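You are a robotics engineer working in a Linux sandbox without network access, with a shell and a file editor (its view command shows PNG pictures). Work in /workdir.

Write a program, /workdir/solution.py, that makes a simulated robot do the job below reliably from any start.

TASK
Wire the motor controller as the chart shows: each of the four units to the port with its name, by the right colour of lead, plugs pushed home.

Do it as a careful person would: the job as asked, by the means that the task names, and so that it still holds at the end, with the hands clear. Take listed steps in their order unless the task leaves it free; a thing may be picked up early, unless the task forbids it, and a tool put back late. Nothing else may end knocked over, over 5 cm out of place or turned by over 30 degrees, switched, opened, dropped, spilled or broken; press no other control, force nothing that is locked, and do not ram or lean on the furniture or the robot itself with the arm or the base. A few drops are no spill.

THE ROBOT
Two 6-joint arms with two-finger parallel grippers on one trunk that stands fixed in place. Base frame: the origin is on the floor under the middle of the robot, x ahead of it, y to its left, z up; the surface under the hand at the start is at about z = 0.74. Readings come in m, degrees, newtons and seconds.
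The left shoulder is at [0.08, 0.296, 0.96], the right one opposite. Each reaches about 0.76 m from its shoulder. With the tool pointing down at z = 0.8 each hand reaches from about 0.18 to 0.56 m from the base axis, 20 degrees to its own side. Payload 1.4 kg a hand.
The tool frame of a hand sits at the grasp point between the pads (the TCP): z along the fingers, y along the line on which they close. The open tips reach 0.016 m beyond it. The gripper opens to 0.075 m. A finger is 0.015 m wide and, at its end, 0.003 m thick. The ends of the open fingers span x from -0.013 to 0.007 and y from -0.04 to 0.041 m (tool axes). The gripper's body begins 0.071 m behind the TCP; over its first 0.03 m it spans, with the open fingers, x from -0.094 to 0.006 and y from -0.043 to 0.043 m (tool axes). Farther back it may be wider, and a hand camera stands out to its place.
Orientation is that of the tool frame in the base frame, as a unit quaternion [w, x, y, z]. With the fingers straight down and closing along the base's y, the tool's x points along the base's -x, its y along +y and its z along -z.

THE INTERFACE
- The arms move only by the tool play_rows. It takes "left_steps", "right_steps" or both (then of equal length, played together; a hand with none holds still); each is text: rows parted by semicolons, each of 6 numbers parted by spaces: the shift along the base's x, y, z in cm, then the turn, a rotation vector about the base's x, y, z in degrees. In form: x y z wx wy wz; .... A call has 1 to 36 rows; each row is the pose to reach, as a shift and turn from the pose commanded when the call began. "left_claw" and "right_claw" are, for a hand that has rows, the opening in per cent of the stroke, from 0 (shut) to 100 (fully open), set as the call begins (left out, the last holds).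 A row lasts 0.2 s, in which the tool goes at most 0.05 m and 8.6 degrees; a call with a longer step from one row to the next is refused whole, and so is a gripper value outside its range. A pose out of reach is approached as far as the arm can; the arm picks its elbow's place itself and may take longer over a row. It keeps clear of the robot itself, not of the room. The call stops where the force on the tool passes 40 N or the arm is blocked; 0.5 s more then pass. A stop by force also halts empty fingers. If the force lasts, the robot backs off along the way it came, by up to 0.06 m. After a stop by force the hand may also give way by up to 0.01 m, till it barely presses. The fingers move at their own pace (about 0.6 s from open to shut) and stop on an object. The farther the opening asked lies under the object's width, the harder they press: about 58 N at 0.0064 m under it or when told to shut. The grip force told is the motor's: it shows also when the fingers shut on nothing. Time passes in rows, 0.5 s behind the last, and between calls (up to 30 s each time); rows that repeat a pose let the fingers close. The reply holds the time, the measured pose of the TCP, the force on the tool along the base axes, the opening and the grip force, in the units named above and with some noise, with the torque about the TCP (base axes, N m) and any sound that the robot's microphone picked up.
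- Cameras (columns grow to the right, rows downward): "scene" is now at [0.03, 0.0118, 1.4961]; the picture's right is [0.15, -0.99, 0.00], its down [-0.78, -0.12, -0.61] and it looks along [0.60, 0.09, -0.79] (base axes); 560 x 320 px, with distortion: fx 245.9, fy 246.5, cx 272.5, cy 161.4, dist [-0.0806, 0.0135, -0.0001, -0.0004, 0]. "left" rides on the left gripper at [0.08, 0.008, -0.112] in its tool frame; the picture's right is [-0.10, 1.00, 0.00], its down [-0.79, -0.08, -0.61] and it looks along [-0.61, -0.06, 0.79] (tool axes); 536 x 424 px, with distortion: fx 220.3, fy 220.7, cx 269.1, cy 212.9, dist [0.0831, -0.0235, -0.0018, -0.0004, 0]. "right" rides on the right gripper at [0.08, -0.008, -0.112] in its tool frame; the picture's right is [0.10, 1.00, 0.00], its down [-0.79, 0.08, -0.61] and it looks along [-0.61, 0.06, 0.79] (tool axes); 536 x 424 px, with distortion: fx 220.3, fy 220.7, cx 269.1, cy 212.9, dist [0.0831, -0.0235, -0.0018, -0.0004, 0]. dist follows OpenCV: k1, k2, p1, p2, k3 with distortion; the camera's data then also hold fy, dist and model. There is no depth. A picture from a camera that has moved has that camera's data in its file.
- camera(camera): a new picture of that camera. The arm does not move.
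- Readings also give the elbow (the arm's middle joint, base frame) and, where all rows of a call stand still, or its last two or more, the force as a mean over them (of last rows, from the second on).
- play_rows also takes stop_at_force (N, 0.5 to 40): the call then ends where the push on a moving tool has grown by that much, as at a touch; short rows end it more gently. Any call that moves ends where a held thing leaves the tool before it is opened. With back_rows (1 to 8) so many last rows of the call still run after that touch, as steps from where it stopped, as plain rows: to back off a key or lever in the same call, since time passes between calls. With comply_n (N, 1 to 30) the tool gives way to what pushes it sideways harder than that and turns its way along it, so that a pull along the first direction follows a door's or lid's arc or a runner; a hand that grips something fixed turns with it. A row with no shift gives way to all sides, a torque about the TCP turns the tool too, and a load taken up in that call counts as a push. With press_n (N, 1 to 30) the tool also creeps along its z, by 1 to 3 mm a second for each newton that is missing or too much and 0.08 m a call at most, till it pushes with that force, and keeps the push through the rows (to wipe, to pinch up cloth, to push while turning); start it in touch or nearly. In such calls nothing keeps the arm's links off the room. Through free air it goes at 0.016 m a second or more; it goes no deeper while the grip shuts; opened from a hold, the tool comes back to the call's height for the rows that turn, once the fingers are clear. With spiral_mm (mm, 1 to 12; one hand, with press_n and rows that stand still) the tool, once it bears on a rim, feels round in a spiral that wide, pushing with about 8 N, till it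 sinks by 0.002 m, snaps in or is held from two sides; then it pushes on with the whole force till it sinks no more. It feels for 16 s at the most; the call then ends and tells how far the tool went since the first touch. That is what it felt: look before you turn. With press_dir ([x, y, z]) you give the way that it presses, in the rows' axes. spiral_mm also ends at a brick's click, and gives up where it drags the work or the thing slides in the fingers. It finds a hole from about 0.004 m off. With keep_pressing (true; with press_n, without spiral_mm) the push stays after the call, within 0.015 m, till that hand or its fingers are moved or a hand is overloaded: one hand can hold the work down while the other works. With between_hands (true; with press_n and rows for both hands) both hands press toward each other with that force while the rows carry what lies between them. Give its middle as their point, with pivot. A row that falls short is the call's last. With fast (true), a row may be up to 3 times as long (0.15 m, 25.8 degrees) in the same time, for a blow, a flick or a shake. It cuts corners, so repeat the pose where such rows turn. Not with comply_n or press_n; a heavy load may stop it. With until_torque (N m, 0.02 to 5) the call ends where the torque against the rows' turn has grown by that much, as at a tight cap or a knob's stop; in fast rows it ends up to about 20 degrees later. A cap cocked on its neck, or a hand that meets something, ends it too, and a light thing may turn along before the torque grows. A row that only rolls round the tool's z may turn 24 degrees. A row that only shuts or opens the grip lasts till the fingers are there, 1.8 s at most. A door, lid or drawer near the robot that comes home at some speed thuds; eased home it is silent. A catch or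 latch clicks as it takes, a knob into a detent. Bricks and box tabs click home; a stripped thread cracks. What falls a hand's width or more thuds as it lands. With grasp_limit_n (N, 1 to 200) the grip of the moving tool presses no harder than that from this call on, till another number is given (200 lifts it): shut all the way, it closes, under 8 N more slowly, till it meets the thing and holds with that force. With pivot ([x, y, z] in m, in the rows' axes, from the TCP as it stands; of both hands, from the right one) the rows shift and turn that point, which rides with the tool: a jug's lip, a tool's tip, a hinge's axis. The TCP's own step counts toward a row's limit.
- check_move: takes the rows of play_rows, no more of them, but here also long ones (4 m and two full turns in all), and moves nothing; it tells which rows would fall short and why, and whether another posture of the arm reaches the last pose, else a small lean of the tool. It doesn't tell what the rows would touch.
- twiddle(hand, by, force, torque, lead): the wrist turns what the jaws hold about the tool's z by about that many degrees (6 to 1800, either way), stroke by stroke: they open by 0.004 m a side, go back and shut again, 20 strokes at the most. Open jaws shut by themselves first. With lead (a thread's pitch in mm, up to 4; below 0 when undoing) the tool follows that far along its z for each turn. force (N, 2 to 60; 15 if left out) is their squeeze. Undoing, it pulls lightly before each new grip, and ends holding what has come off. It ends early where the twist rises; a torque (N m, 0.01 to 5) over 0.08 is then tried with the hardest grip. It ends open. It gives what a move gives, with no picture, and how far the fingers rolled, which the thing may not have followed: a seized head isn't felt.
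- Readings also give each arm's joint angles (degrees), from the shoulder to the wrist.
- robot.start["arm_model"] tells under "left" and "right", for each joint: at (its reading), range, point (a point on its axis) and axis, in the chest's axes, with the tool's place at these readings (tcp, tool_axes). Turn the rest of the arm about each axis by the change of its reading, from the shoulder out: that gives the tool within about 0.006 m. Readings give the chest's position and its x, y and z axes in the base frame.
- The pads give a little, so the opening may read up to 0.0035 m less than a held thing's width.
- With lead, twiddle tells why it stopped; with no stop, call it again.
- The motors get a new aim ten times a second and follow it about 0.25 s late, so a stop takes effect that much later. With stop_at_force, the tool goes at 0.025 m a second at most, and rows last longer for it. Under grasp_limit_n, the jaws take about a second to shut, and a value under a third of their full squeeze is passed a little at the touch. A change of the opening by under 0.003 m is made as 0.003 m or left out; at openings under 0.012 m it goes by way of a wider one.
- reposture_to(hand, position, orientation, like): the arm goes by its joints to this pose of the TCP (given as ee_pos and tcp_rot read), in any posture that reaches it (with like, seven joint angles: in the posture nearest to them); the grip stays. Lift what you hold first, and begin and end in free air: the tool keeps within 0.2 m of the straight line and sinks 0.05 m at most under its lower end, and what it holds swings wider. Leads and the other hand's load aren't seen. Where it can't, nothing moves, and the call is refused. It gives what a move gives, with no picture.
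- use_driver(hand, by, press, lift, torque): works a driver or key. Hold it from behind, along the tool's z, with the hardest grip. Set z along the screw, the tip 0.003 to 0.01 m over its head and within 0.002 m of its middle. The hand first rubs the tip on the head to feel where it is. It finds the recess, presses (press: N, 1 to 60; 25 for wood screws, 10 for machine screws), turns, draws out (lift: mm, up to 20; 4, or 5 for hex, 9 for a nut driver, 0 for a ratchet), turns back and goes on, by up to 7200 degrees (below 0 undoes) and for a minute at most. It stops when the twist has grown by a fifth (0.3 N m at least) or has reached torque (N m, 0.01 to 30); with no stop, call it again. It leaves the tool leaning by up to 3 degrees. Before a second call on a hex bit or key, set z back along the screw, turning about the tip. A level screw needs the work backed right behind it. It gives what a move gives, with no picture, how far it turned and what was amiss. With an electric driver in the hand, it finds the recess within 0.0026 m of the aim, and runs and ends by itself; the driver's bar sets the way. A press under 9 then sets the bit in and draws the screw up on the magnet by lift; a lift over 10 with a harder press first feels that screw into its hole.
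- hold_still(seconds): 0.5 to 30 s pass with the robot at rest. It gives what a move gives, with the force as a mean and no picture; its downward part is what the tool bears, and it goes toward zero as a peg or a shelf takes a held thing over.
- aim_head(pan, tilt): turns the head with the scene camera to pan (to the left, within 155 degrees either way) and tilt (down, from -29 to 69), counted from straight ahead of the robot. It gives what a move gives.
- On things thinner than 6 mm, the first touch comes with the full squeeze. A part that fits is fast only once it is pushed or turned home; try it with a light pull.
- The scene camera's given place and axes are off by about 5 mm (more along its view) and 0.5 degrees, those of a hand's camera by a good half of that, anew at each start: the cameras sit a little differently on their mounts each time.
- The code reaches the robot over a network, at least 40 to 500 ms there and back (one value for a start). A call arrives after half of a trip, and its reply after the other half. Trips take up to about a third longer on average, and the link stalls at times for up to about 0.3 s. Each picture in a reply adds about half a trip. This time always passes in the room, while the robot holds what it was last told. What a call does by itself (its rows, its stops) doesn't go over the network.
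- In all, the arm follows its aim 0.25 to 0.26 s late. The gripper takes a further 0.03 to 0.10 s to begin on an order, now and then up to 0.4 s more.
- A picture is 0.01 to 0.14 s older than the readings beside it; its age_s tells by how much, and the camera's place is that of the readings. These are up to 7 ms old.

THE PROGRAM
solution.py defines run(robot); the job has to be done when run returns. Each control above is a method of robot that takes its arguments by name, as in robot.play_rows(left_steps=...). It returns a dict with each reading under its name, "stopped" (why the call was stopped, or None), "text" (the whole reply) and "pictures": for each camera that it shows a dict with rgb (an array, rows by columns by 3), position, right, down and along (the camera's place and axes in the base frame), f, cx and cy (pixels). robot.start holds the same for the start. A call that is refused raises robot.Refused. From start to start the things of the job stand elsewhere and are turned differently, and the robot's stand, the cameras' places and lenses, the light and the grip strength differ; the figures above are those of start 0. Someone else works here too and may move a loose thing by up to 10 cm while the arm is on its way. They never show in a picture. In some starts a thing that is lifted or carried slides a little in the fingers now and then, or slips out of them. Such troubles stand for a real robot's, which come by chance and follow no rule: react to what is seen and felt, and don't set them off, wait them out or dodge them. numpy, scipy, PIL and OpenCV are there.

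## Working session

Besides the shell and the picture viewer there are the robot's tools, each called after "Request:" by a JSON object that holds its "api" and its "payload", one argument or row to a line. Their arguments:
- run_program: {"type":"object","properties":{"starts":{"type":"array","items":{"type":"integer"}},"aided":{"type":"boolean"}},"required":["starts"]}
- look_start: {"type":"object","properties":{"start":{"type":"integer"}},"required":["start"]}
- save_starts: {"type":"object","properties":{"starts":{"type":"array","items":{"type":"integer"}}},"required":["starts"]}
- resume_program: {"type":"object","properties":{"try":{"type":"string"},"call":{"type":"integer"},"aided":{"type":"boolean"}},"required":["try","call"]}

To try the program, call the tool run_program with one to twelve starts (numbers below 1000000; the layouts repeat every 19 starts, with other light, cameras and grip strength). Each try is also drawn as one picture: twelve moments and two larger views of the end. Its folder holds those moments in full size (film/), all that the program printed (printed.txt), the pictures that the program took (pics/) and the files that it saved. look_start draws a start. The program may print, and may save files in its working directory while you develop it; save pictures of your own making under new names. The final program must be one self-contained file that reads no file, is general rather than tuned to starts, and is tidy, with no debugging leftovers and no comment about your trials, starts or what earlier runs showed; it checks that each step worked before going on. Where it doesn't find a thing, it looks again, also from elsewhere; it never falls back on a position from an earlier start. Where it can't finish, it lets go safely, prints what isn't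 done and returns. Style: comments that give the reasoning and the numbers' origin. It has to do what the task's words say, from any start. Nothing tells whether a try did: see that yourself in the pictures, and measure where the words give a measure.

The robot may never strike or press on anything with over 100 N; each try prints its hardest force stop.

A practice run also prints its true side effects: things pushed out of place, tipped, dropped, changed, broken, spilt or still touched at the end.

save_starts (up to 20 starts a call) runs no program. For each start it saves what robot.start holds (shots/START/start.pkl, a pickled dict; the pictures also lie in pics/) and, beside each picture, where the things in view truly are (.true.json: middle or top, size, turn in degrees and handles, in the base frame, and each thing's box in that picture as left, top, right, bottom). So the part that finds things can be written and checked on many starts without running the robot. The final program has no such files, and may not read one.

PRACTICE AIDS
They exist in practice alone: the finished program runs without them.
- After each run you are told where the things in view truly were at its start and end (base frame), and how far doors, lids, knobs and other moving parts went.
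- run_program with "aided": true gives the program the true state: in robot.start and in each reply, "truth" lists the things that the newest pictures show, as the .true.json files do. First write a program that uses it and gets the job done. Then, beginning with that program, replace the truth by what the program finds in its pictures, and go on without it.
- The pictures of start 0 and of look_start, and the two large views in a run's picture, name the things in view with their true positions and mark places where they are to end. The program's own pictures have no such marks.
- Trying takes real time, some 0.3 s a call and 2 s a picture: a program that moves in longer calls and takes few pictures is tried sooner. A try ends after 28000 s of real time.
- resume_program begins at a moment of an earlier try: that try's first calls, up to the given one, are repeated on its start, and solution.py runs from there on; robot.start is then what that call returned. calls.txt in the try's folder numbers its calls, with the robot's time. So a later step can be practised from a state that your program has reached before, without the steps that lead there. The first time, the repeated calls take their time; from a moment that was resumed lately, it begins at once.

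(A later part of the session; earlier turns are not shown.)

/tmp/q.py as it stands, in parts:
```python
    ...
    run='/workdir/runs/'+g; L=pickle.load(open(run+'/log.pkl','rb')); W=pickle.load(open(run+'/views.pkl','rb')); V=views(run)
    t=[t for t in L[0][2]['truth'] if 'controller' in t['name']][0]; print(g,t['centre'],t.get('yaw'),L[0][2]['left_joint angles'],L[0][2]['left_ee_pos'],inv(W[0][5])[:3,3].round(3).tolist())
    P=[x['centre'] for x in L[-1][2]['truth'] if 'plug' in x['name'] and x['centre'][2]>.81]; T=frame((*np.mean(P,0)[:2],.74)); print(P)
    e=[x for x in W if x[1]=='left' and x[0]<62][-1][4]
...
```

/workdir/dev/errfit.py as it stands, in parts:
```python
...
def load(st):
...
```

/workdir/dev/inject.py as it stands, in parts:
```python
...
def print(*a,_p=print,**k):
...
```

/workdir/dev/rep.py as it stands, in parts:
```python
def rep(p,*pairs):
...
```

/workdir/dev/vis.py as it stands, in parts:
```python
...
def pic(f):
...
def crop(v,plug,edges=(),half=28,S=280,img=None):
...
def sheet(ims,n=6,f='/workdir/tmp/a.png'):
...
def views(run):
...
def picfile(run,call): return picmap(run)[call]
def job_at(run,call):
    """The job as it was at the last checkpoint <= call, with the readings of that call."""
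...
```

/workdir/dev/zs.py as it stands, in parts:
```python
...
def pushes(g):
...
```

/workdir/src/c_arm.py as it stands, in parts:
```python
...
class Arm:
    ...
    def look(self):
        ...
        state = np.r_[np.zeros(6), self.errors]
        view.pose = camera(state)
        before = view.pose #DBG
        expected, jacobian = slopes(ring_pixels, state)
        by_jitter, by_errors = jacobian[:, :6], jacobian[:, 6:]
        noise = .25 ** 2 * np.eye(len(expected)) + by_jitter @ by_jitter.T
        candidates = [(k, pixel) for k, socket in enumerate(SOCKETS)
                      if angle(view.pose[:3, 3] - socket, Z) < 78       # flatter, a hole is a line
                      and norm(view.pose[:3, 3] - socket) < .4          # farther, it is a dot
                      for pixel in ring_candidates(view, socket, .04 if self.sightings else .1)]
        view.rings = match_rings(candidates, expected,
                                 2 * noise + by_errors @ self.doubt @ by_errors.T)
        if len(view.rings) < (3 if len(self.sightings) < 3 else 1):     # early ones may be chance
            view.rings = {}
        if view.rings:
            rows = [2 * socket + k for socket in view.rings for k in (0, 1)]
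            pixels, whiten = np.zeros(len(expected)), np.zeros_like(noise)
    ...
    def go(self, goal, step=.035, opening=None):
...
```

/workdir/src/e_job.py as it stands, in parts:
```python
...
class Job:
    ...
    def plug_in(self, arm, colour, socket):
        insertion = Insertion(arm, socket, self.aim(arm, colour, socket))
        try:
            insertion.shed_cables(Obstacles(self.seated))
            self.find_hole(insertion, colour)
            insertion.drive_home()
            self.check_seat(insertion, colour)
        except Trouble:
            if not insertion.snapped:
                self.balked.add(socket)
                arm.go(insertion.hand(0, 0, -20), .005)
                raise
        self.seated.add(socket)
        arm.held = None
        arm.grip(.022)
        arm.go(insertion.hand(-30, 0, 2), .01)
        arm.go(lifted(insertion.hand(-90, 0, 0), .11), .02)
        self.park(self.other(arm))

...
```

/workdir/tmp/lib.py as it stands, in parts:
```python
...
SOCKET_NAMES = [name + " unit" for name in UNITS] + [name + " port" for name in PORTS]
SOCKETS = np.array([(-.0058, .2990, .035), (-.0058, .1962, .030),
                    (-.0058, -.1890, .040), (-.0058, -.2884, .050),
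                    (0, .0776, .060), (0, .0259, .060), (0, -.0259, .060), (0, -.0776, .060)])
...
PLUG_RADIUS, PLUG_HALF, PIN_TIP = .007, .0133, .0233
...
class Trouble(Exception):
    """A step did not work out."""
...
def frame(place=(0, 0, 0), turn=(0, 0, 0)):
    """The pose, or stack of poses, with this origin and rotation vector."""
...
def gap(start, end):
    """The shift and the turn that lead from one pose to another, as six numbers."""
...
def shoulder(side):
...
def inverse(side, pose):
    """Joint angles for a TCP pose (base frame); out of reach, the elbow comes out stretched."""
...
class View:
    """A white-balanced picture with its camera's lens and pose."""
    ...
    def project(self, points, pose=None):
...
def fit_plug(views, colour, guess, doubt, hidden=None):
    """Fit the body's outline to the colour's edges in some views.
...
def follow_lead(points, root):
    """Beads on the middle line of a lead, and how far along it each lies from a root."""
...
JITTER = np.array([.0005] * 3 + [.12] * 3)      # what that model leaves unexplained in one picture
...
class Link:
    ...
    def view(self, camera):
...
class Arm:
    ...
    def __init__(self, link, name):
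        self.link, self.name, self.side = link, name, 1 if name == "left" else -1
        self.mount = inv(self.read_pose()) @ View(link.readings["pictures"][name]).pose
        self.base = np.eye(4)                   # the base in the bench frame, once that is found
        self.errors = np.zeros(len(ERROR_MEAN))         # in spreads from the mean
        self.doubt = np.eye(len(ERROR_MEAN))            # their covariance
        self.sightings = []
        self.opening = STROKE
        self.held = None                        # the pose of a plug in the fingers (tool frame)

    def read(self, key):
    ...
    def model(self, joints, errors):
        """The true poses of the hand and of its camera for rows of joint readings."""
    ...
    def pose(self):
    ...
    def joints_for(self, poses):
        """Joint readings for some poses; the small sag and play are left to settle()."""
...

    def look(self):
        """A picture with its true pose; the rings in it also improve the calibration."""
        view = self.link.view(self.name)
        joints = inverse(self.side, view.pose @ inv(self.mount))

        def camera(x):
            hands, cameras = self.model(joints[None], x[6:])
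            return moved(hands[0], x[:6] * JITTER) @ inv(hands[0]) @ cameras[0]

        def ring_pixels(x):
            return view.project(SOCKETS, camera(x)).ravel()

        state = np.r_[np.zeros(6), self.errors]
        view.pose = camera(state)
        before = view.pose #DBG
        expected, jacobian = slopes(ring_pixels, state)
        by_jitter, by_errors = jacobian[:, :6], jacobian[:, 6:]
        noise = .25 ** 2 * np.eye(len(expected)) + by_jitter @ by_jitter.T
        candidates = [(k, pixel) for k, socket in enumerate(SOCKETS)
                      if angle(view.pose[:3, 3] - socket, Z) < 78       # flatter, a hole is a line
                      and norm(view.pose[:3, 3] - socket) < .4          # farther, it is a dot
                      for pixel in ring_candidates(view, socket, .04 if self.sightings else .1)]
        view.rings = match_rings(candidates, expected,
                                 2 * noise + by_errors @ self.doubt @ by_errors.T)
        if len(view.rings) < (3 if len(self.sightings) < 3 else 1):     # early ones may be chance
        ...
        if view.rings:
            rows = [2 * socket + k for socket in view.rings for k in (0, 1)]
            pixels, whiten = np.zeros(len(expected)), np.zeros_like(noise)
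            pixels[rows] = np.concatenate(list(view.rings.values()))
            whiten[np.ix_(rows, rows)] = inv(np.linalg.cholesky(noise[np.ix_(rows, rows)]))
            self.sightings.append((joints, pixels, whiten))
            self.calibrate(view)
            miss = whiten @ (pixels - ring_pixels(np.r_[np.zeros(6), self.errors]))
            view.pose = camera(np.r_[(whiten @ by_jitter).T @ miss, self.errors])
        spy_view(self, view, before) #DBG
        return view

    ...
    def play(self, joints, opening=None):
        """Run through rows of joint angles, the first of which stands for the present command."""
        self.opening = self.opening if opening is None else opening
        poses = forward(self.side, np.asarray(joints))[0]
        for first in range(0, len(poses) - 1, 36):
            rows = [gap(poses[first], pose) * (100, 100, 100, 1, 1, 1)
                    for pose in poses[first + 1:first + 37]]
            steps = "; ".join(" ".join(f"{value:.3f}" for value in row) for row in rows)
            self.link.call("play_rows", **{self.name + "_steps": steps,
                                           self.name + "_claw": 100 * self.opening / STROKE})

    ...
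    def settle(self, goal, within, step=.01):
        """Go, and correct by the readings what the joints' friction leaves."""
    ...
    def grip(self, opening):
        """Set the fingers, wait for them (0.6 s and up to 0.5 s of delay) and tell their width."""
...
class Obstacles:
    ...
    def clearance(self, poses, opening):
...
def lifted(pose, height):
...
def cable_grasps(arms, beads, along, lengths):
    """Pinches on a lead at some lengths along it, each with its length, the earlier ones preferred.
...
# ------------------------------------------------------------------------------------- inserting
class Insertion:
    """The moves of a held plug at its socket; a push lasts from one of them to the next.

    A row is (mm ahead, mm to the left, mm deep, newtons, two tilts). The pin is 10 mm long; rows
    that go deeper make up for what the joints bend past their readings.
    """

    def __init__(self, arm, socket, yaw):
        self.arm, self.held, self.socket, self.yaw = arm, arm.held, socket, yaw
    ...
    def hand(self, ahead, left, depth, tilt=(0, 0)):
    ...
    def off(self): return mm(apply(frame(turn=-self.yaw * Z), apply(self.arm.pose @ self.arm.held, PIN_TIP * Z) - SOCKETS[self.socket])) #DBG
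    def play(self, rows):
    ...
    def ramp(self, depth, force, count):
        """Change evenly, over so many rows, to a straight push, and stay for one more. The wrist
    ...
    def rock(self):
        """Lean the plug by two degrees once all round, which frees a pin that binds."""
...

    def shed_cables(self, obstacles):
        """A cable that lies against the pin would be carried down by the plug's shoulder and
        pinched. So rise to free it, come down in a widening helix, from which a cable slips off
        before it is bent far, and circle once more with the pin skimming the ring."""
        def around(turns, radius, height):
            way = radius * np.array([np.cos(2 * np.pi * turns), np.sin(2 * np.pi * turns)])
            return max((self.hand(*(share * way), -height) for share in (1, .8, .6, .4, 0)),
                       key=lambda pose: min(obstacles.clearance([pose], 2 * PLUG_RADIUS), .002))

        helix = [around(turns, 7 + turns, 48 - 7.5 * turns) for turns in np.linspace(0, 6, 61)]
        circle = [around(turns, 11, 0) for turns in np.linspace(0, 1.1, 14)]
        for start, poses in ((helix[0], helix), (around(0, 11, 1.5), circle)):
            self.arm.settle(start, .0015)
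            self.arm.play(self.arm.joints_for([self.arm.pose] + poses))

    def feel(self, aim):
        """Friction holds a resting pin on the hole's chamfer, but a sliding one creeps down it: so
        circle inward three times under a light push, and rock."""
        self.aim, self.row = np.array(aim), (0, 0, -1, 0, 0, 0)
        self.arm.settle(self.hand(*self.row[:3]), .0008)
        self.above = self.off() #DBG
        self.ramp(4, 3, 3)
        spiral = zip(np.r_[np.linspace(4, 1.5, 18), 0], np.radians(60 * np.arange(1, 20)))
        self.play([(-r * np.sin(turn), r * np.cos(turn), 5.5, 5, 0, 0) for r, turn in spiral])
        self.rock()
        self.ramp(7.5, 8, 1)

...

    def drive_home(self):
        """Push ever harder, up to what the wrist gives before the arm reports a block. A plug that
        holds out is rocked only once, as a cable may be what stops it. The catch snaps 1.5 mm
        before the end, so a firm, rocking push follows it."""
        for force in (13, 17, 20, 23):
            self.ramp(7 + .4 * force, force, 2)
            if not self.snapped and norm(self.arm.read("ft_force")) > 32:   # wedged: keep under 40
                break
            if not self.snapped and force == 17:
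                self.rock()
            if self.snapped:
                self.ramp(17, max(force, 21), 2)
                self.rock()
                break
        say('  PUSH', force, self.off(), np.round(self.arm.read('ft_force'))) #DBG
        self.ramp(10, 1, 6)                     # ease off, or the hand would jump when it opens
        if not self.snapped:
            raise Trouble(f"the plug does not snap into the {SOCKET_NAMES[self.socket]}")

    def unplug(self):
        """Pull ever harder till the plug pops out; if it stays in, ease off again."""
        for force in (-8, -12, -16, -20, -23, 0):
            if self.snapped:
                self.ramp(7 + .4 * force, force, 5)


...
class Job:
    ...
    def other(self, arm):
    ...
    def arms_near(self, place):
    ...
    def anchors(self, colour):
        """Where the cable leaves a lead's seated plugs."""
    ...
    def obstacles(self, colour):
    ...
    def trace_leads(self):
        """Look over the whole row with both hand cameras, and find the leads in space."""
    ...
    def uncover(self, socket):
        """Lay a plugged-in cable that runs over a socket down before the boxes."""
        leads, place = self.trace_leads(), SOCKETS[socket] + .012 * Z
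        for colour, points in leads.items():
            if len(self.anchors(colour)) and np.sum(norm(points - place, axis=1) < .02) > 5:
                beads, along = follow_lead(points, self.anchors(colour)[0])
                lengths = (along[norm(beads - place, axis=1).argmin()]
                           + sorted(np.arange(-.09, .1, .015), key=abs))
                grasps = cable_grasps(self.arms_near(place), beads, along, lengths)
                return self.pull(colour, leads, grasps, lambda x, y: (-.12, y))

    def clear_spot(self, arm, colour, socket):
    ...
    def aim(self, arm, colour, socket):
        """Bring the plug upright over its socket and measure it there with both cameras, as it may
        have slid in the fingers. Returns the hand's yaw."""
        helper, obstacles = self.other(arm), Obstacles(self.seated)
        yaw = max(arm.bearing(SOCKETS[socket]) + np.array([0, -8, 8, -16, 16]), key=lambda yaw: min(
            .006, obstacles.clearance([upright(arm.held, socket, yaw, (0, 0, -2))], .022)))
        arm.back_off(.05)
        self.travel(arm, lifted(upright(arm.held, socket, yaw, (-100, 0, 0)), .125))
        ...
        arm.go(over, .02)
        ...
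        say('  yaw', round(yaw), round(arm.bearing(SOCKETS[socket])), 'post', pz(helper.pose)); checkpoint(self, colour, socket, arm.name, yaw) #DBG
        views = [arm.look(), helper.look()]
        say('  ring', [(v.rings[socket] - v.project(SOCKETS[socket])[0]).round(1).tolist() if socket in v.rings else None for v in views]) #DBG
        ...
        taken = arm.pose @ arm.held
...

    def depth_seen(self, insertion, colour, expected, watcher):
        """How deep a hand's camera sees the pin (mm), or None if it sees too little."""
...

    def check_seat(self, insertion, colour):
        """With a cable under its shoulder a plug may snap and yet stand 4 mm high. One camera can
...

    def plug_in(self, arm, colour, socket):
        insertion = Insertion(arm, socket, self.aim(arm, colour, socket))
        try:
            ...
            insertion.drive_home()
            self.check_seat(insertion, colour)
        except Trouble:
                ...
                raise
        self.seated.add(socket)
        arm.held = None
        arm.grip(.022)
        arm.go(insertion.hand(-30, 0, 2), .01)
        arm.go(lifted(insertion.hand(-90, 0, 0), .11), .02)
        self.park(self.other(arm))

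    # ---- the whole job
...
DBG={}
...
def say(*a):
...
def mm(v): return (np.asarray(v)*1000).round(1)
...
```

```bash
cd /workdir/dev && sed -i "s/    t=\[t for t in L\[0\]\[2\]\['truth'\] if 'controller' in t\['name'\]\]\[0\]; print(g,t\['centre'\],t.get('yaw'),/    print(g,/; s/for x in L\[-1\]\[2\]\['truth'\]/for x in [y for y in L if 'truth' in y[2]][-1][2]['truth']/" /tmp/q.py; python - < /tmp/q.py
```

```text
059_start79 [31.5, 16.5, 0.0, 85.5, 77.5, 89.7, 31.3] [0.3132, 0.1168, 0.9801] [0.527, 0.015, 0.74]
[[0.534, 0.036, 0.815], [0.533, 0.088, 0.815], [0.533, -0.068, 0.816], [0.533, -0.016, 0.817]]
6 [11 28 81 46 92  7] [ -2.   3. -12.] 13 [3.4 6.2 1.5] 7.2 5 0.62
8 [25 27 85 30 90  2] [  2.   9. -21.] 23 [4.8 5.5 1.8] 7.5 4 0.1
10 [14 20 94 37 94 27] [ -1.   4. -16.] 17 [3.6 6.  1.6] 7.2 5 0.26
12 [ 22  24  86  45  85 -33] [ -1.  10. -14.] 17 [5.  5.5 1.5] 7.6 5 0.15
15 [ 17  32 105  50 116 -65] [7. 4. 4.] 9 [4.4 4.6 0.3] 6.4 2 0.25
19 [ 29  41  93  62 113 -35] [11.  9.  8.] 16 [5.7 3.7 0.1] 6.7 2 0.27
21 [ 33  24 117  36 119 -63] [10. 11. -1.] 14 [5.8 3.4 0.7] 6.7 5 0.34
23 [ 48  30 105  40 120 -43] [13. 16. -2.] 21 [6.8 2.  0.7] 7.1 4 0.2
26 [  4   1 138 -23  87  -2] [  8.  -1. -30.] 31 [1.  6.7 2. ] 7.1 2 0.08
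28 [ 31  17 119 -22  89   1] [ 12.   7. -34.] 36 [4.6 5.6 2.1] 7.5 4 0.05
30 [ 39  22  89  20  77 -12] [  9.  13. -30.] 33 [6.3 4.6 2.1] 8.1 3 0.04
63 [ 16  36 111  39 118 -69] [8. 4. 3.] 9 [4.2 4.7 0.4] 6.3 2 0.11
65 [ 16  36 112  38 118 -69] [8. 4. 3.] 10 [4.2 4.7 0.4] 6.3 2 0.06
71 [ 13  39 115  29 118 -74] [8. 3. 2.] 9 [3.8 4.9 0.5] 6.2 1 0.13
73 [ 11  41 117  24 119 -75] [8. 3. 2.] 8 [3.6 5.  0.5] 6.2 1 0.26
80 [ 34  31 111 -27  87   0] [ 13.   9. -35.] 38 [5.  5.4 2.1] 7.7 4 0.23
130 [37 45 58 25 89  1] [  8.  11. -30.] 33 [5.8 4.9 2. ] 7.9 0 0.1
178 [ 17  23  90  26  81 -10] [  1.   5. -22.] 23 [3.8 6.2 1.9] 7.6 3 0.08
192 [ 17  23  90  26  81 -10] [  1.   5. -22.] 23 [3.8 6.2 1.9] 7.6 1 0.08
199 [ 17  23  90  26  81 -10] [  1.   5. -22.] 23 [3.8 6.2 1.9] 7.6 1 0.1
209 [  2  30 108  34  73 100] [  2.   0. -14.] 14 [2.9 6.6 1. ] 7.3 1 0.26
213 [  5  33 114  21  73 109] [  3.   2. -16.] 17 [3.3 6.6 1.1] 7.4 1 0.29
215 [  5  37 113  18  73 109] [  4.   2. -16.] 17 [3.3 6.6 1.1] 7.4 2 0.25
232 [ 42  57  78  64 103 -15] [14. 14.  8.] 22 [ 6.9  2.5 -0. ] 7.3 1 0.26
240 [ -3  19 143 -50  86  -1] [ 11.  -3. -31.] 33 [-0.2  6.7  2. ] 7.0 2 0.23
292 [31 32 76 20 88  0] [  6.   9. -29.] 31 [5.1 5.4 2. ] 7.7 1 0.11
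322 [ 34  48  89  63 105 -33] [12. 11.  9.] 19 [ 6.3  3.3 -0. ] 7.1 1 0.03
324 [ 34  50  85  66 105 -32] [12. 11.  9.] 19 [ 6.2  3.3 -0.1] 7.1 1 0.19
339 [ 11  19 137 -41  87  -1] [ 10.   2. -31.] 32 [1.9 6.6 2. ] 7.2 1 0.17
385 [ 25  22 124 -31  88  -1] [ 11.   6. -32.] 35 [3.8 6.  2.1] 7.4 1 0.19
436 [ 44  48  50  32  69 -20] [ 11.  13. -33.] 37 [7.  4.3 2.1] 8.5 0 0.09
059_start82 [38.8, 6.6, 0.0, 87.0, 86.7, 89.7, 38.4] [0.247, 0.1134, 1.027] [0.53, 0.013, 0.74]
[[0.533, 0.036, 0.815], [0.533, 0.088, 0.815], [0.533, -0.068, 0.815], [0.533, -0.016, 0.815]]
6 [11 28 80 48 91  6] [-3. -4.  5.] 7 [-2.  -4.5  1.5] 5.1 6 0.38
8 [24 36 74 43 91  0] [-5. -7.  6.] 10 [-2.7 -3.9  1.4] 4.9 5 0.28
10 [13 31 80 52 97 26] [-2. -5.  3.] 6 [-2.1 -4.6  1.6] 5.3 5 0.18
12 [ 21  35  71  62  88 -35] [-4. -5.  2.] 7 [-2.1 -4.1  1.7] 4.9 5 0.27
15 [ 17  41  91  67 119 -67] [-5. -3. -7.] 9 [-1.7 -6.   1.7] 6.5 2 0.23
19 [ 27  51  76  79 117 -38] [ -7.  -5. -10.] 13 [-2.2 -5.7  1.8] 6.4 2 0.14
21 [ 30  32 106  49 121 -67] [-6. -5. -4.] 9 [-3.1 -5.2  1.6] 6.3 5 0.43
23 [ 44  37  95  53 123 -49] [-9. -7. -5.] 13 [-3.9 -4.4  1.5] 6.1 4 0.22
26 [  5  11 128 -12  91  -2] [-6. -2. 12.] 14 [-2.3 -4.6  0.7] 5.2 2 0.11
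28 [ 29  26 109  -9  89  -1] [-9. -5. 12.] 16 [-3.4 -3.3  0.6] 4.8 4 0.09
30 [ 37  33  75  36  78 -15] [-9. -7.  7.] 13 [-2.9 -2.9  1.3] 4.3 3 0.14
63 [ 17  43  98  51 121 -79] [-4. -3. -4.] 7 [-1.9 -6.   1.6] 6.5 2 0.09
65 [ 15  45  93  55 119 -77] [-3. -3. -4.] 6 [-1.7 -6.   1.7] 6.5 1 0.06
72 [ 12  49  96  47 119 -80] [-2. -2. -4.] 5 [-1.5 -6.   1.7] 6.5 2 0.15
74 [ 10  50  97  43 119 -81] [-2. -2. -4.] 5 [-1.4 -6.1  1.7] 6.5 1 0.1
82 [ 33  38 102 -17  90  -1] [-10.  -6.  13.] 17 [-3.5 -3.1  0.5] 4.7 3 0.11
133 [33 51 51 38 91 -1] [-8. -8.  9.] 14 [-3.3 -3.2  1.1] 4.7 0 0.07
180 [ 17  34  76  41  84 -11] [-4. -5.  7.] 9 [-2.2 -4.   1.4] 4.8 2 0.11
198 [ 17  34  76  41  84 -11] [-4. -5.  7.] 9 [-2.2 -4.   1.4] 4.8 2 0.13
205 [ 17  34  76  41  84 -11] [-4. -5.  7.] 9 [-2.2 -4.   1.4] 4.8 1 0.1
215 [ 37  51  81  58 118 -83] [-6. -6. -4.] 10 [-3.4 -4.9  1.7] 6.2 2 0.15
218 [ -9  14 106  51  92   1] [-0.  2. -1.] 2 [-0.3 -5.   1.8] 5.3 2 0.17
220 [ 15  15 105  50  90  -1] [-2. -4. -0.] 5 [-1.8 -4.5  1.7] 5.2 3 0.03
222 [36 28 87 54 90 -2] [-6. -9. -1.] 11 [-2.8 -3.7  1.7] 4.9 2 0.16
224 [ 45  31  84  50 112 -84] [-11.  -8.   2.] 13 [-4.  -3.4  1.4] 5.4 1 0.09
226 [ 32  17 103  43 114 -81] [-9. -6.  2.] 10 [-3.5 -4.4  1.3] 5.7 3 0.12
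228 [ 13  15 106  44 116 -79] [-6. -3.  2.] 7 [-2.3 -5.3  1.4] 6.0 1 0.13
230 [  9  52  50  61 114 -85] [-5. -2.  4.] 7 [-2.  -5.2  1.3] 5.8 2 0.38
232 [ 19  54  44  64 113 -85] [-6. -4.  5.] 9 [-2.6 -4.8  1.3] 5.7 2 0.73
234 [ 29  55  43  64 112 -86] [-8. -6.  4.] 11 [-3.2 -4.3  1.3] 5.5 3 0.75
236 [ 40  55  42  64 112 -87] [-10.  -7.   3.] 13 [-3.7 -3.7  1.3] 5.4 2 0.57
274 [-10  13 106  51  91   0] [-0.  2. -1.] 2 [-0.2 -5.   1.8] 5.3 2 0.09
276 [ 15  14 106  49  91  -1] [-2. -4. -0.] 5 [-1.8 -4.6  1.7] 5.2 3 0.13
278 [36 29 86 55 90 -2] [-6. -9. -1.] 11 [-2.8 -3.7  1.7] 4.9 2 0.13
280 [ 46  30  85  49 112 -84] [-11.  -8.   2.] 13 [-4.  -3.4  1.4] 5.4 1 0.41
282 [ 32  18 102  44 115 -82] [-9. -6.  2.] 10 [-3.5 -4.4  1.3] 5.7 3 0.4
284 [ 14  15 106  44 116 -79] [-6. -3.  2.] 7 [-2.3 -5.3  1.4] 6.0 1 0.39
286 [  9  51  51  61 114 -85] [-5. -2.  4.] 7 [-2.  -5.2  1.3] 5.8 2 0.33
288 [ 19  54  46  63 113 -86] [-6. -4.  5.] 9 [-2.7 -4.8  1.3] 5.7 2 0.61
290 [ 29  54  43  64 113 -86] [-8. -6.  4.] 11 [-3.2 -4.3  1.3] 5.5 3 0.58
292 [ 40  55  43  64 113 -86] [-10.  -7.   3.] 13 [-3.7 -3.6  1.3] 5.4 2 0.48
330 [ -9  12 108  50  91   1] [-0.  2. -1.] 2 [-0.3 -5.   1.7] 5.3 2 0.21
332 [ 15  14 106  50  91  -1] [-2. -4. -1.] 5 [-1.8 -4.6  1.7] 5.2 3 0.14
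334 [36 28 86 56 90 -2] [-6. -9. -1.] 11 [-2.8 -3.7  1.7] 4.9 2 0.22
336 [ 46  30  84  50 112 -84] [-11.  -8.   2.] 13 [-4.  -3.4  1.4] 5.4 1 0.39
338 [ 32  18 103  43 115 -82] [-9. -6.  2.] 10 [-3.5 -4.4  1.3] 5.8 3 0.39
340 [ 14  14 107  44 116 -79] [-6. -3.  2.] 7 [-2.3 -5.3  1.4] 6.0 1 0.38
342 [  9  51  51  61 114 -85] [-5. -2.  4.] 7 [-2.  -5.2  1.3] 5.8 3 0.6
344 [ 19  53  45  63 113 -86] [-7. -4.  5.] 9 [-2.7 -4.8  1.3] 5.7 2 0.72
346 [ 29  53  47  63 113 -86] [-8. -6.  4.] 11 [-3.2 -4.3  1.3] 5.5 2 0.48
348 [ 40  55  41  64 113 -87] [-10.  -7.   4.] 13 [-3.7 -3.6  1.3] 5.4 2 0.51
386 [-10  13 108  50  91   0] [-0.  2. -1.] 2 [-0.2 -5.   1.8] 5.3 2 0.23
388 [ 15  14 106  50  91  -1] [-2. -4. -0.] 5 [-1.8 -4.6  1.7] 5.2 3 0.16
390 [36 28 86 55 90 -2] [-6. -9. -1.] 11 [-2.8 -3.7  1.7] 4.9 2 0.25
392 [ 46  30  85  49 112 -84] [-11.  -8.   2.] 13 [-4.  -3.4  1.4] 5.4 1 0.39
394 [ 32  17 102  45 115 -81] [-9. -6.  2.] 11 [-3.5 -4.4  1.3] 5.7 3 0.36
396 [ 13  14 107  43 116 -79] [-6. -2.  2.] 7 [-2.3 -5.4  1.4] 6.0 1 0.41
398 [  9  51  51  61 114 -85] [-6. -2.  4.] 7 [-2.  -5.2  1.3] 5.8 3 0.45
400 [ 19  53  47  63 113 -86] [-7. -4.  5.] 9 [-2.6 -4.8  1.3] 5.7 2 0.55
402 [ 29  55  42  65 113 -86] [-8. -6.  4.] 11 [-3.2 -4.3  1.3] 5.5 3 0.6
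404 [ 40  55  42  65 113 -86] [-10.  -7.   3.] 13 [-3.7 -3.6  1.3] 5.4 2 0.45
428 [ 33  27 110  55 105 113] [ 0. -9. -4.] 9 [-2.8 -5.   1.8] 6.0 2 0.7
442 [ 13  17 123  46  90 -85] [-1. -2. -3.] 4 [-1.2 -5.1  1.9] 5.5 1 0.29
445 [ -4   8 137  30  89  78] [2. 2. 0.] 3 [-0.4 -5.   1.8] 5.3 1 0.49
449 [ 13  24 125  36  91 -83] [ 0. -2. -3.] 4 [-1.2 -5.1  1.9] 5.5 1 0.3
465 [ 18  31 121  34 122 -91] [-4. -3. -3.] 5 [-2.2 -5.9  1.6] 6.5 2 0.21
467 [ 18  33 117  37 122 -89] [-4. -3. -3.] 6 [-2.2 -5.9  1.6] 6.5 2 0.27
482 [  0  26 127 -25  92  -1] [-4. -1. 13.] 13 [-2.  -4.9  0.7] 5.3 2 0.29
527 [ 12  29 126 -28  92  -1] [-5. -3. 13.] 14 [-2.7 -4.4  0.7] 5.2 1 0.21
579 [28 42 62 47 91 -1] [-6. -7.  6.] 11 [-2.9 -3.7  1.4] 4.8 1 0.21
593 [28 42 62 47 91 -1] [-6. -7.  6.] 11 [-2.9 -3.7  1.4] 4.8 2 0.4
599 [28 42 62 47 91 -1] [-6. -7.  6.] 11 [-2.9 -3.7  1.4] 4.8 1 0.17
625 [ 24  31 113 -17  91  -1] [-8. -5. 12.] 15 [-3.2 -3.7  0.7] 4.9 1 0.13
674 [38 55 39 46 92 -1] [-9. -9.  8.] 15 [-3.4 -2.9  1.1] 4.6 0 0.11
059_start78 [39.3, 7.5, 0.0, 87.0, 85.8, 89.9, 39.1] [0.2496, 0.1083, 1.0221] [0.542, -0.037, 0.74]
[[0.533, -0.014, 0.815], [0.533, 0.038, 0.815], [0.533, -0.118, 0.815], [0.533, -0.066, 0.815]]
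6 [17 35 70 51 94 12] [-2. -7.  6.] 9 [ 0.9 -5.   0.6] 5.1 5 0.61
8 [29 40 68 44 92  7] [ -3. -10.   6.] 12 [ 0.1 -5.1  0.7] 5.1 4 0.11
10 [19 34 76 54 96 34] [-1. -7.  3.] 8 [ 0.8 -5.1  0.3] 5.2 5 0.2
12 [ 26  40  64  63  87 -29] [-2. -9.  2.] 9 [ 0.6 -5.3  0.2] 5.3 5 0.36
15 [ 22  44  86  71 115 -59] [-1. -9. -3.] 9 [ 0.3 -5.6 -1. ] 5.7 2 0.29
19 [ 32  55  68  84 112 -31] [ -2. -10.  -7.] 13 [-0.5 -5.5 -1.2] 5.7 2 0.22
21 [ 36  37  97  55 118 -60] [ -3. -12.   1.] 12 [-0.6 -5.5 -0.6] 5.6 5 0.32
23 [ 47  44  83  60 120 -42] [ -5. -14.  -1.] 15 [-1.3 -5.2 -0.6] 5.4 4 0.19
26 [ 12  13 127 -11  94   3] [-6. -4. 13.] 15 [ 0.5 -4.8  1.4] 5.0 2 0.08
28 [ 34  30 103  -7  91   4] [-7. -8. 11.] 16 [-0.8 -4.7  1.4] 4.9 4 0.05
30 [ 41  39  65  38  78 -10] [ -5. -12.   5.] 14 [-0.6 -5.   1.1] 5.1 3 0.08
63 [ 25  47  89  62 114 -63] [-0. -9. -2.] 9 [ 0.1 -5.6 -0.9] 5.6 2 0.05
65 [ 26  52  82  67 115 -57] [-1. -9. -3.] 10 [ 0.1 -5.6 -1. ] 5.6 2 0.08
71 [ 23  54  87  59 116 -60] [-0. -8. -2.] 9 [ 0.2 -5.6 -1. ] 5.6 2 0.16
73 [ 22  56  89  56 116 -61] [ 0. -8. -2.] 8 [ 0.3 -5.6 -1. ] 5.6 2 0.23
81 [36 43 91 -8 86  0] [-6. -9. 11.] 15 [-0.8 -4.6  1.5] 4.9 4 0.08
135 [40 56 42 43 78 -9] [ -5. -12.   6.] 14 [-0.6 -4.9  1.2] 5.0 1 0.17
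181 [21 35 74 41 88  0] [-3. -8.  7.] 10 [ 0.6 -5.   0.8] 5.1 2 0.11
198 [21 35 74 41 88  0] [-3. -8.  7.] 10 [ 0.6 -5.   0.8] 5.1 1 0.12
205 [21 35 74 41 88  0] [-3. -8.  7.] 10 [ 0.6 -5.   0.8] 5.1 1 0.13
215 [ 40  48  89  60 116 -65] [ -2. -12.  -2.] 13 [-1.  -5.5 -0.9] 5.6 1 0.07
217 [ 40  52  82  66 116 -61] [ -2. -12.  -3.] 13 [-1.  -5.4 -1. ] 5.6 1 0.19
224 [ 37  54  88  57 117 -64] [ -1. -12.  -2.] 12 [-0.8 -5.5 -0.9] 5.6 1 0.09
226 [ 36  55  89  54 117 -64] [ -1. -11.  -2.] 11 [-0.7 -5.5 -0.9] 5.6 1 0.14
232 [  4  26 128 -27  87   0] [-5. -2. 13.] 14 [ 1.  -4.7  1.5] 5.0 2 0.16
311 [ 23  53  82  76 106 -33] [-1. -7. -9.] 11 [ 0.1 -5.6 -1.3] 5.7 1 0.15
313 [ 22  54  80  78 106 -33] [-1. -7. -9.] 11 [ 0.2 -5.5 -1.3] 5.7 1 0.23
329 [ 15  30 124 -27  87   0] [-5. -5. 13.] 14 [ 0.3 -4.8  1.5] 5.0 1 0.14
375 [ 27  34 107 -14  86   0] [-6. -7. 12.] 15 [-0.3 -4.7  1.5] 5.0 1 0.16
```

```bash
cd /workdir/dev && cat rep.py && cat > /tmp/ed.py <<'E'
from rep import rep
rep('d_push.py',
('    def shed_cables','    def feel'),
'''    def shed_cables(self, obstacles):
        """Circle with the pin skimming the ring. A cable that lies there, or that the plug has
        carried down under its shoulder, is left outside and will not be pinched."""
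        poses = [max((self.hand(r * np.cos(turn), r * np.sin(turn), 0) for r in (11, 9, 7, 5, 0)),
                     key=lambda pose: min(obstacles.clearance([pose], 2 * PLUG_RADIUS), .002))
                 for turn in np.radians(np.arange(0, 391, 30))]
        self.arm.settle(self.hand(0, 0, -1.5), .0015)
        self.arm.play(self.arm.joints_for([self.arm.pose] + poses))

''',
('    def drive_home','    def unplug'),
'''    def push(self, depth, force):
        """One stage of the push. Returns the force on the hand: ahead, to the left and up."""
        try:
            self.ramp(depth, force, 2)
        except Trouble:
            if not self.snapped:
                raise
            self.row = (0, 0, 10, 4, 0, 0)      # a stop leaves only the joints' bend pushing
        return (frame(turn=-self.yaw * Z) @ self.arm.base)[:3, :3] @ self.arm.read("ft_force")

    def drive_home(self):
        """Push ever harder, up to what the wrist gives before the arm reports a block. A plug that
        holds out is rocked only once, as a cable may be what stops it. The catch snaps 1.5 mm
        before the end, so a firm, rocking push follows it."""
        depth = 7
        for force in (13, 17, 20, 23):
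            felt = self.push(depth + BEND * force, force)
            say('   stage', force, round(depth, 1), felt.round()) #DBG
            # The wrist alone pushes down and back; what drags back is what the arm fails to add.
            depth = min(depth + BEND * np.clip(felt[0], 0, 7), 12)
            if self.snapped:
                self.ramp(depth + 10, 21, 4)
                self.rock()
                break
            if norm(felt) > 32:                 # wedged: keep under the stop at 40 N
                break
            if force == 17:
                self.rock()
        say('  PUSH', force, self.off(), np.round((frame(turn=-self.yaw * Z) @ self.arm.base)[:3, :3] @ self.arm.read('ft_force'))) #DBG
        self.ramp(10, 1, 6)                     # ease off, or the hand would jump when it opens
        if not self.snapped:
            raise Trouble(f"the plug does not snap into the {SOCKET_NAMES[self.socket]}")

''',
'self.ramp(7 + .4 * force, force, 5)','self.ramp(7 + BEND * force, force, 5)',
'class Insertion:','''BEND = .4                                       # mm that the arm gives to a newton, past its readings


class Insertion:''')
rep('c_arm.py',
'''        self.sightings = []
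''','''        self.sightings = []
        self.jitter = np.zeros(6)               # in units of JITTER; it lasts till the arm moves
''',
'''    def look(self):
        """A picture with its true pose; the rings in it also improve the calibration."""
''','''    def look(self, slack=1):
        """A picture with its true pose; the rings in it also improve the calibration. slack is how
        many times the usual jitter to allow for."""
''',
'state = np.r_[np.zeros(6), self.errors]','state = np.r_[self.jitter, self.errors]',
'by_jitter, by_errors = jacobian[:, :6], jacobian[:, 6:]','by_jitter, by_errors = slack * jacobian[:, :6], jacobian[:, 6:]',
'''            view.pose = camera(np.r_[(whiten @ by_jitter).T @ miss, self.errors])
''','''            self.jitter = slack * (whiten @ by_jitter).T @ miss
            view.pose = camera(np.r_[self.jitter, self.errors])
''',
'''        self.opening = self.opening if opening is None else opening
''','''        self.opening, self.jitter = self.opening if opening is None else opening, np.zeros(6)
''')
rep('e_job.py',
'views = [arm.look(), helper.look()]','views = [arm.look(), helper.look(slack=6)]      # stretched out, it can be 2 degrees off',
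('    def check_seat','    def plug_in'),
'''    def release(self, insertion, colour):
        """Let go of a plug that has snapped, and see whether it stays down: a cable under its
        shoulder lifts it by 2 mm or more. The hand's own camera is good to 0.4 mm and the other to
        0.6, but a cable in the way fools either, so the plug comes out only if both agree."""
        arm, insertion.aim = insertion.arm, np.zeros(2)
        arm.grip(.022)
        if all([(self.depth_seen(insertion, colour, 9, watcher) or 10) < least
                for watcher, least in ((arm, 8.8), (self.other(arm), 9.3))]):
            arm.grip(0)
            insertion.unplug()
            raise Trouble(f"the {colour} plug stands high in the {SOCKET_NAMES[insertion.socket]}")

''',
'self.check_seat(insertion, colour)','self.release(insertion, colour)',
'''                raise
        self.seated.add(socket)
        arm.held = None
        arm.grip(.022)
''','''                raise
            arm.grip(.022)
        self.seated.add(socket)
        arm.held = None
''',
('        leads, place = self.trace_leads(), SOCKETS[socket] + .012 * Z','                grasps = cable_grasps(self.arms_near(place)'),
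'''        leads, place = self.trace_leads(), SOCKETS[socket]
        way_in = cKDTree(place + np.outer(np.arange(.008, .05, .008), Z))
        for colour in sorted(leads, key=lambda c: -np.sum(way_in.query(leads[c])[0] < .017)):
            points = leads[colour]
            if len(self.anchors(colour)) and np.sum(way_in.query(points)[0] < .017) > 5:
                beads, along = follow_lead(points, self.anchors(colour)[0])
                lengths = (along[way_in.query(beads)[0].argmin()]
                           + sorted(np.arange(-.09, .1, .015), key=abs))
''')
E
python - < /tmp/ed.py && python build.py lib && grep -n "def restore" -A22 ../tmp/lib.py
```

```text
def rep(p,*pairs):
    p='/workdir/src/'+p; s=open(p).read()
    for a,b in zip(pairs[::2],pairs[1::2]):
        if isinstance(a,tuple):
            i=s.index(a[0]); j=s.index(a[1],i); s=s[:i]+b+s[j:]
        else:
            assert s.count(a)==1,a; s=s.replace(a,b)
    open(p,'w').write(s)
1597:def restore(robot,blob):
1598-    import base64,zlib
1599-    j,arms,extra=_pk.loads(zlib.decompress(base64.b64decode(blob))); job=Job.__new__(Job); job.balked=set(); job.taken=None; job.laid=defaultdict(list); job.__dict__.update(j); job.link=Link(robot); job.link.sounds="snap"*len(job.seated); job.arms=[]
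1600-    for d in arms: a=Arm.__new__(Arm); a.__dict__.update(d); a.link=job.link; job.arms.append(a)
1601-    return job,extra
1602-
1603-def _ray(self, pixel):
1604-    flat = cv2.undistortPoints(np.reshape(pixel, (1, 1, 2)), self.lens, self.distortion)
1605-    return unit(self.pose[:3, :3] @ np.r_[flat.ravel(), 1])
1606-View.ray=_ray
```

```bash
cd /workdir/dev && grep -l "def restore" *.py; sed -i 's/a=Arm.__new__(Arm); a.__dict__.update(d)/a=Arm.__new__(Arm); a.jitter=np.zeros(6); a.__dict__.update(d)/' $(grep -l "def restore" *.py) && python build.py lib && cat > /tmp/q.py <<'E'
from zs import *
import lib
lib.spy_view=lambda *a:None
n=0
for g in ('059*','044*','042*'):
  for p in pushes(g):
    job,extra=job_at(p['run'],p['ring']); h=job.arms[p['arm']=='left']
    job.link.view=lambda name:View(pic(picfile(p['run'],p['ring'])))
    raw=job.link.view(0); q=inverse(h.side,raw.pose@inv(h.mount)); u0=raw.project(SOCKETS[p['k']],h.model(q[None],h.errors)[1][0])[0]
    v=h.look(slack=6); d=v.project(SOCKETS[p['k']])[0]-u0; n+=1
    if norm(d)>3 or set(v.rings)&job.seated: print(p['run'][-7:],p['k'],p['ring'],list(v.rings),sorted(job.seated),d.round(1))
print(n)
E
python - < /tmp/q.py
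```

```text
devtail.py
start79 2 130 [2] [6] [10.1 10.1]
start79 7 292 [7] [0, 2, 5, 6] [2.5 2.3]
start79 3 436 [3] [0, 1, 2, 4, 5, 6, 7] [7.4 3.1]
start82 2 133 [2] [6] [-5.3  1. ]
start82 3 674 [3] [0, 1, 2, 4, 5, 6, 7] [-9.1  0.5]
start60 2 129 [2] [6] [9.6 9.5]
start60 3 411 [3] [0, 1, 2, 4, 5, 6, 7] [7.4 2.6]
start63 2 129 [2] [6] [-5.1  1.2]
start63 3 424 [3] [0, 1, 2, 4, 5, 6, 7] [-4.6  1.2]
start65 2 127 [2] [6] [1.  2.9]
242
```

```bash
cd /workdir/dev && cat > /tmp/body93.py <<'E'
colour,socket,name,yaw=extra[:4]; arm=job.arms[name=='right']
Job.aim=lambda *a:yaw; sc,fh,dh=Insertion.shed_cables,Job.find_hole,Insertion.drive_home
def f(s,i,c): i.aim=np.array((.7,0)); i.row=(0,0,7.5,8,0,-.48)
Insertion.shed_cables=lambda *a:0; Job.find_hole=f
try: job.plug_in(arm,colour,socket)
except Trouble as t: say('TROUBLE',t)
print(SOCKET_NAMES[socket],''.join(l for l in open('log.txt') if any(k in l for k in ('!','PUSH','tap','TROUBLE','depth','stage'))),[(t['centre'],t['tilt']) for t in job.link.readings['truth'] if t['name']==colour+' plug'])
E
python mkres.py /tmp/body93.py 059_start93:296 059_start79:97 044_start71:177; grep -n tap ../runs/044_start71/log.txt | head -4; python - <<'E'
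import pickle
for r,c in (('059_start93',296),('059_start79',97),('044_start71',177)):
    print([k for k in pickle.load(open('/workdir/runs/%s/ck.pkl'%r,'rb')) if c-20<k<=c])
E
```

```text
1617 lines
resume 059_start93 290
resume 059_start79 87
resume 044_start71 177
31:95   tap 0.7 0 [ 1.1 -0.4  0.6] [-1.6  0.8 -7. ] sunk 4.7
56:138   tap 0.7 0 [1.  0.5 0.6] [-2.2  0.3 -8.2] sunk 4.4
80:187   tap 0.7 0 [ 0.5 -0.1  1.3] [-4.   2.4 -7.9] sunk 4.3
99:228   tap 0.7 0 [0.2 0.1 1. ] [-1.9  0.7 -8. ] sunk 6.1
[282, 290]
[79, 87]
[170, 177]
```

Request:
{"api": "resume_program", "payload": {
  "try": "059_start93",
  "call": 296,
  "aided": true
}}

```text
start 93: the program ran to its end; ended at 557 s after 12 calls; force stops 0; side effects: none; picture: runs/060_start93/film.png
truly, at the start (base frame, m): yellow lead middle [0.388, -0.033, 0.744]; yellow plug middle [0.389, 0.23, 0.747], turned -175.0 degrees; yellow plug middle [0.379, -0.297, 0.747], turned 6.0 degrees; red lead middle [0.321, 0.012, 0.743]; red plug middle [0.311, 0.276, 0.747], turned 174.0 degrees; red plug middle [0.332, -0.253, 0.747], turned 10.0 degrees; blue lead middle [0.395, -0.036, 0.743]; blue plug middle [0.35, 0.223, 0.747], turned 8.0 degrees; blue plug middle [0.445, -0.295, 0.747], turned -178.0 degrees; green lead middle [0.421, 0.079, 0.744]; green plug middle [0.439, 0.343, 0.747], turned 5.0 degrees; green plug middle [0.363, -0.176, 0.747], turned 151.0 degrees
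truly, at the end (base frame, m): yellow lead middle [0.508, 0.168, 0.811]; yellow plug middle [0.528, 0.31, 0.79], turned -58.0 degrees; yellow plug middle [0.533, 0.036, 0.815], turned -151.0 degrees; red lead middle [0.321, 0.012, 0.743]; red plug middle [0.311, 0.276, 0.747], turned 174.0 degrees; red plug middle [0.332, -0.253, 0.747], turned 10.0 degrees; blue lead middle [0.458, 0.064, 0.801]; blue plug middle [0.344, 0.243, 0.747], turned 9.0 degrees; blue plug middle [0.534, -0.068, 0.817], turned -149.0 degrees; green lead middle [0.553, -0.052, 0.836]; green plug middle [0.533, -0.016, 0.815], turned -32.0 degrees; green plug middle [0.527, -0.181, 0.795], turned -58.0 degrees; wiring chart middle [0.755, -0.01, 0.873], turned -86.0 degrees
KEYS port 2    stage 13 7 [-5. -1. 20.]
3    ! play_rows None snap
3    stage 17 7.0 [-6.  1. 23.]
5   PUSH 17 [-10.4   0.5 -24.8] [-3. -0. 21.]
8   depth 9.1 0.62
9   depth 8.4 0.72
 [([0.344, 0.243, 0.747], 90), ([0.534, -0.068, 0.817], 4)]
```

Request:
{"api": "resume_program", "payload": {
  "try": "059_start79",
  "call": 97,
  "aided": true
}}

```text
start 79: the program ran to its end; ended at 187 s after 14 calls; force stops 0; side effects: none; picture: runs/061_start79/film.png
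truly, at the start (base frame, m): yellow lead middle [0.389, -0.062, 0.744]; yellow plug middle [0.465, 0.188, 0.75], turned -14.0 degrees; yellow plug middle [0.364, -0.324, 0.747], turned 169.0 degrees; red lead middle [0.308, 0.052, 0.743]; red plug middle [0.316, 0.317, 0.747], turned 170.0 degrees; red plug middle [0.302, -0.213, 0.747], turned 7.0 degrees; blue lead middle [0.397, -0.048, 0.744]; blue plug middle [0.358, 0.211, 0.747], turned 173.0 degrees; blue plug middle [0.427, -0.309, 0.747], turned 13.0 degrees; green lead middle [0.419, 0.097, 0.743]; green plug middle [0.406, 0.362, 0.747], turned 11.0 degrees; green plug middle [0.431, -0.167, 0.747], turned 11.0 degrees
truly, at the end (base frame, m): yellow lead middle [0.401, -0.066, 0.744]; yellow plug middle [0.364, -0.324, 0.747], turned 2.0 degrees; red lead middle [0.308, 0.052, 0.743]; red plug middle [0.316, 0.317, 0.747], turned 170.0 degrees; red plug middle [0.302, -0.213, 0.747], turned 7.0 degrees; blue lead middle [0.402, -0.047, 0.745]; blue plug middle [0.358, 0.213, 0.747], turned 14.0 degrees; blue plug middle [0.427, -0.309, 0.747], turned 179.0 degrees; green lead middle [0.479, 0.006, 0.788]; green plug middle [0.533, -0.016, 0.815], turned -33.0 degrees; green plug middle [0.457, -0.162, 0.748], turned -159.0 degrees; wiring chart middle [0.747, -0.113, 0.873], turned -97.0 degrees
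WHEEL port 2    stage 13 7 [ 3. -1. 10.]
3    stage 17 8.3 [ 7. -0. 14.]
4    ! play_rows None snap
5    stage 20 11.1 [ 8. -1. 14.]
7   PUSH 20 [ -8.3  -1.4 -23.7] [ 1. -1. 21.]
10   depth 8.8 0.69
11   depth 10.7 1.0
 [([0.533, -0.016, 0.815], 1), ([0.457, -0.162, 0.748], 90)]
```

Request:
{"api": "resume_program", "payload": {
  "try": "044_start71",
  "call": 187,
  "aided": true
}}

```text
start 71: the program ran to its end; ended at 316 s after 14 calls; force stops 0; side effects: none; picture: runs/062_start71/film.png
truly, at the start (base frame, m): yellow lead middle [0.402, -0.027, 0.743]; yellow plug middle [0.397, 0.238, 0.747], turned 173.0 degrees; yellow plug middle [0.407, -0.292, 0.747], turned 9.0 degrees; red lead middle [0.288, 0.023, 0.743]; red plug middle [0.285, 0.287, 0.747], turned 172.0 degrees; red plug middle [0.293, -0.242, 0.747], turned 9.0 degrees; blue lead middle [0.333, 0.14, 0.743]; blue plug middle [0.313, 0.404, 0.747], turned 13.0 degrees; blue plug middle [0.355, -0.124, 0.747], turned 176.0 degrees; green lead middle [0.426, 0.071, 0.743]; green plug middle [0.435, 0.336, 0.747], turned 6.0 degrees; green plug middle [0.417, -0.194, 0.747], turned 6.0 degrees; wiring chart middle [0.767, 0.128, 0.873], turned -97.0 degrees
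truly, at the end (base frame, m): yellow lead middle [0.476, 0.099, 0.797]; yellow plug middle [0.418, 0.25, 0.747], turned 163.0 degrees; yellow plug middle [0.533, 0.086, 0.816], turned -150.0 degrees; red lead middle [0.288, 0.023, 0.743]; red plug middle [0.285, 0.287, 0.747], turned 172.0 degrees; red plug middle [0.293, -0.242, 0.747], turned 9.0 degrees; blue lead middle [0.333, 0.14, 0.743]; blue plug middle [0.313, 0.404, 0.747], turned 13.0 degrees; blue plug middle [0.355, -0.124, 0.747], turned 176.0 degrees; green lead middle [0.61, -0.03, 0.856]; green plug middle [0.533, 0.034, 0.815], turned -22.0 degrees; green plug middle [0.527, -0.13, 0.795], turned -78.0 degrees; wiring chart middle [0.767, 0.128, 0.873], turned -97.0 degrees
LAMP port 2    stage 13 7 [ 3. -0.  9.]
3    stage 17 8.1 [ 8.  1. 12.]
4    ! play_rows None snap
5    stage 20 10.9 [ 8.  1. 16.]
7   PUSH 20 [ -9.6   3.1 -23.5] [ 1.  0. 20.]
10   depth 10.1 0.74
11   depth 12.5 0.78
 [([0.418, 0.25, 0.747], 90), ([0.533, 0.086, 0.816], 1)]
```

```bash
cd /workdir/dev && cat > zs4.py <<'E'
from vis import *
ims=[]
for a in sys.argv[1:]:
    g,k,yaw=a.split(':'); k=int(k); run=glob.glob('/workdir/runs/'+g)[0]; V=views(run)
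    plug=frame(SOCKETS[k]+PLUG_HALF*Z,float(yaw)*Z)@frame(turn=180*Y)
    ims+=[crop(v,plug,half=.035/norm(v.pose[:3,3]-plug[:3,3])*220,S=400,img=None) for v in [V[c]() for c in sorted(V)[-2:]]]
sheet(ims[::2]+ims[1::2],len(ims)//2,'/workdir/tmp/b.png')
E
python zs4.py 060*:7:27 061*:6:-33 062*:5:35
```

```text
(no output)
```

View /workdir/tmp/b.png

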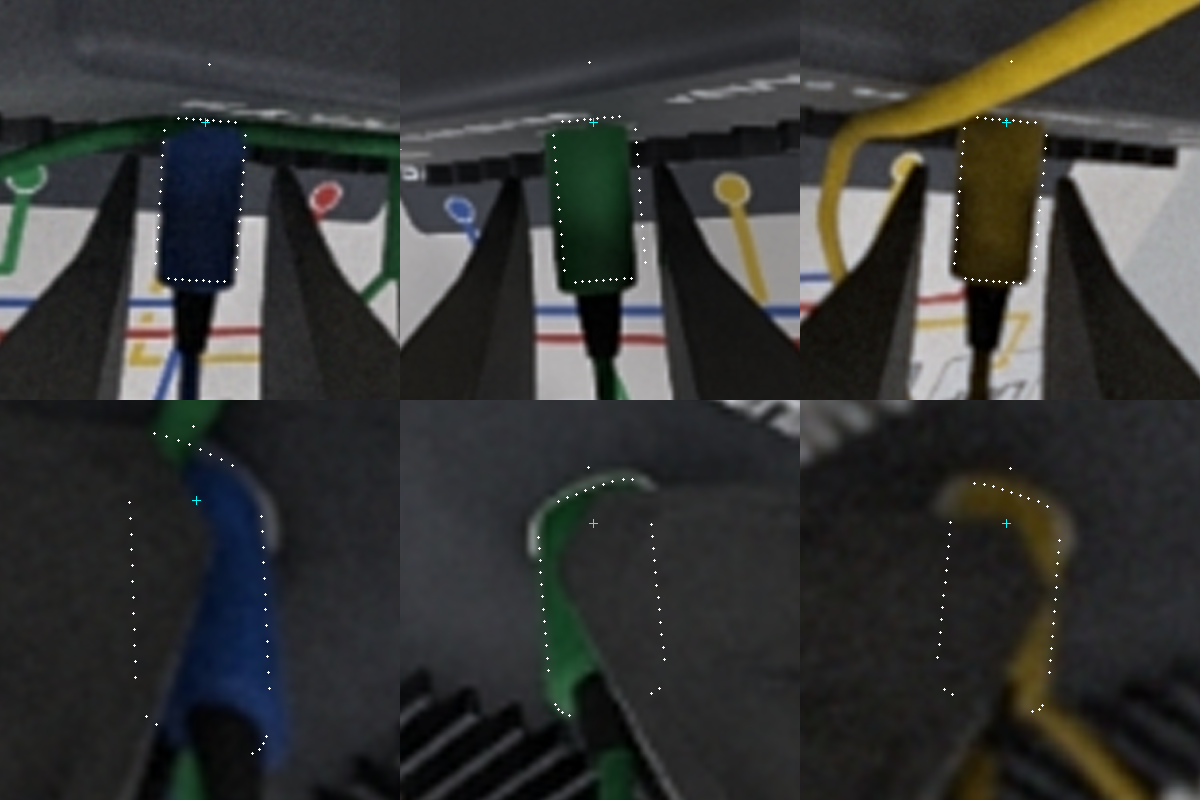

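```bash
cd /workdir/dev && cat > /tmp/ed.py <<'E'
from rep import rep
rep('e_job.py',
('    def release','    def plug_in'),
'''    def stands_high(self, insertion, colour):
        """Whether a plug that the fingers have left is lifted by a cable under its shoulder."""
        arm = insertion.arm
        home = insertion.hand(*-insertion.aim, 10) @ arm.held
        views = [arm.look(), self.other(arm).look()]
        for vs, doubt in (([views[0]], (.1, 2, 3, 3, .1)), ([views[1]], (.3, .3, 3, 1, 3))): #DBG
            plug, shares = fit_plug(vs, colour, home, doubt); g = gap(np.eye(4), inv(home) @ plug) #DBG
            say('  seat', mm(g[:3]), g[3:5].round(1), np.round(shares, 2)) #DBG
        return False

''',
('            self.release(insertion, colour)','        arm.go(lifted(insertion.hand(-90'),
'''        except Trouble:
            if not insertion.snapped:
                self.balked.add(socket)
                arm.go(insertion.hand(0, 0, -20), .005)
                raise
        self.seated.add(socket)
        arm.grip(.022)
        arm.go(insertion.hand(-30, 0, 2), .01)
        self.stands_high(insertion, colour)
        arm.held = None
''')
rep('c_arm.py','< .4          # farther','< .44         # farther')
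E
python - < /tmp/ed.py && sed -i "s/'depth','stage'/'depth','seat'/" /tmp/body93.py && python mkres.py /tmp/body93.py 059_start93:296 059_start79:97 044_start71:177
```

```text
1615 lines
resume 059_start93 290
resume 059_start79 87
resume 044_start71 177
```

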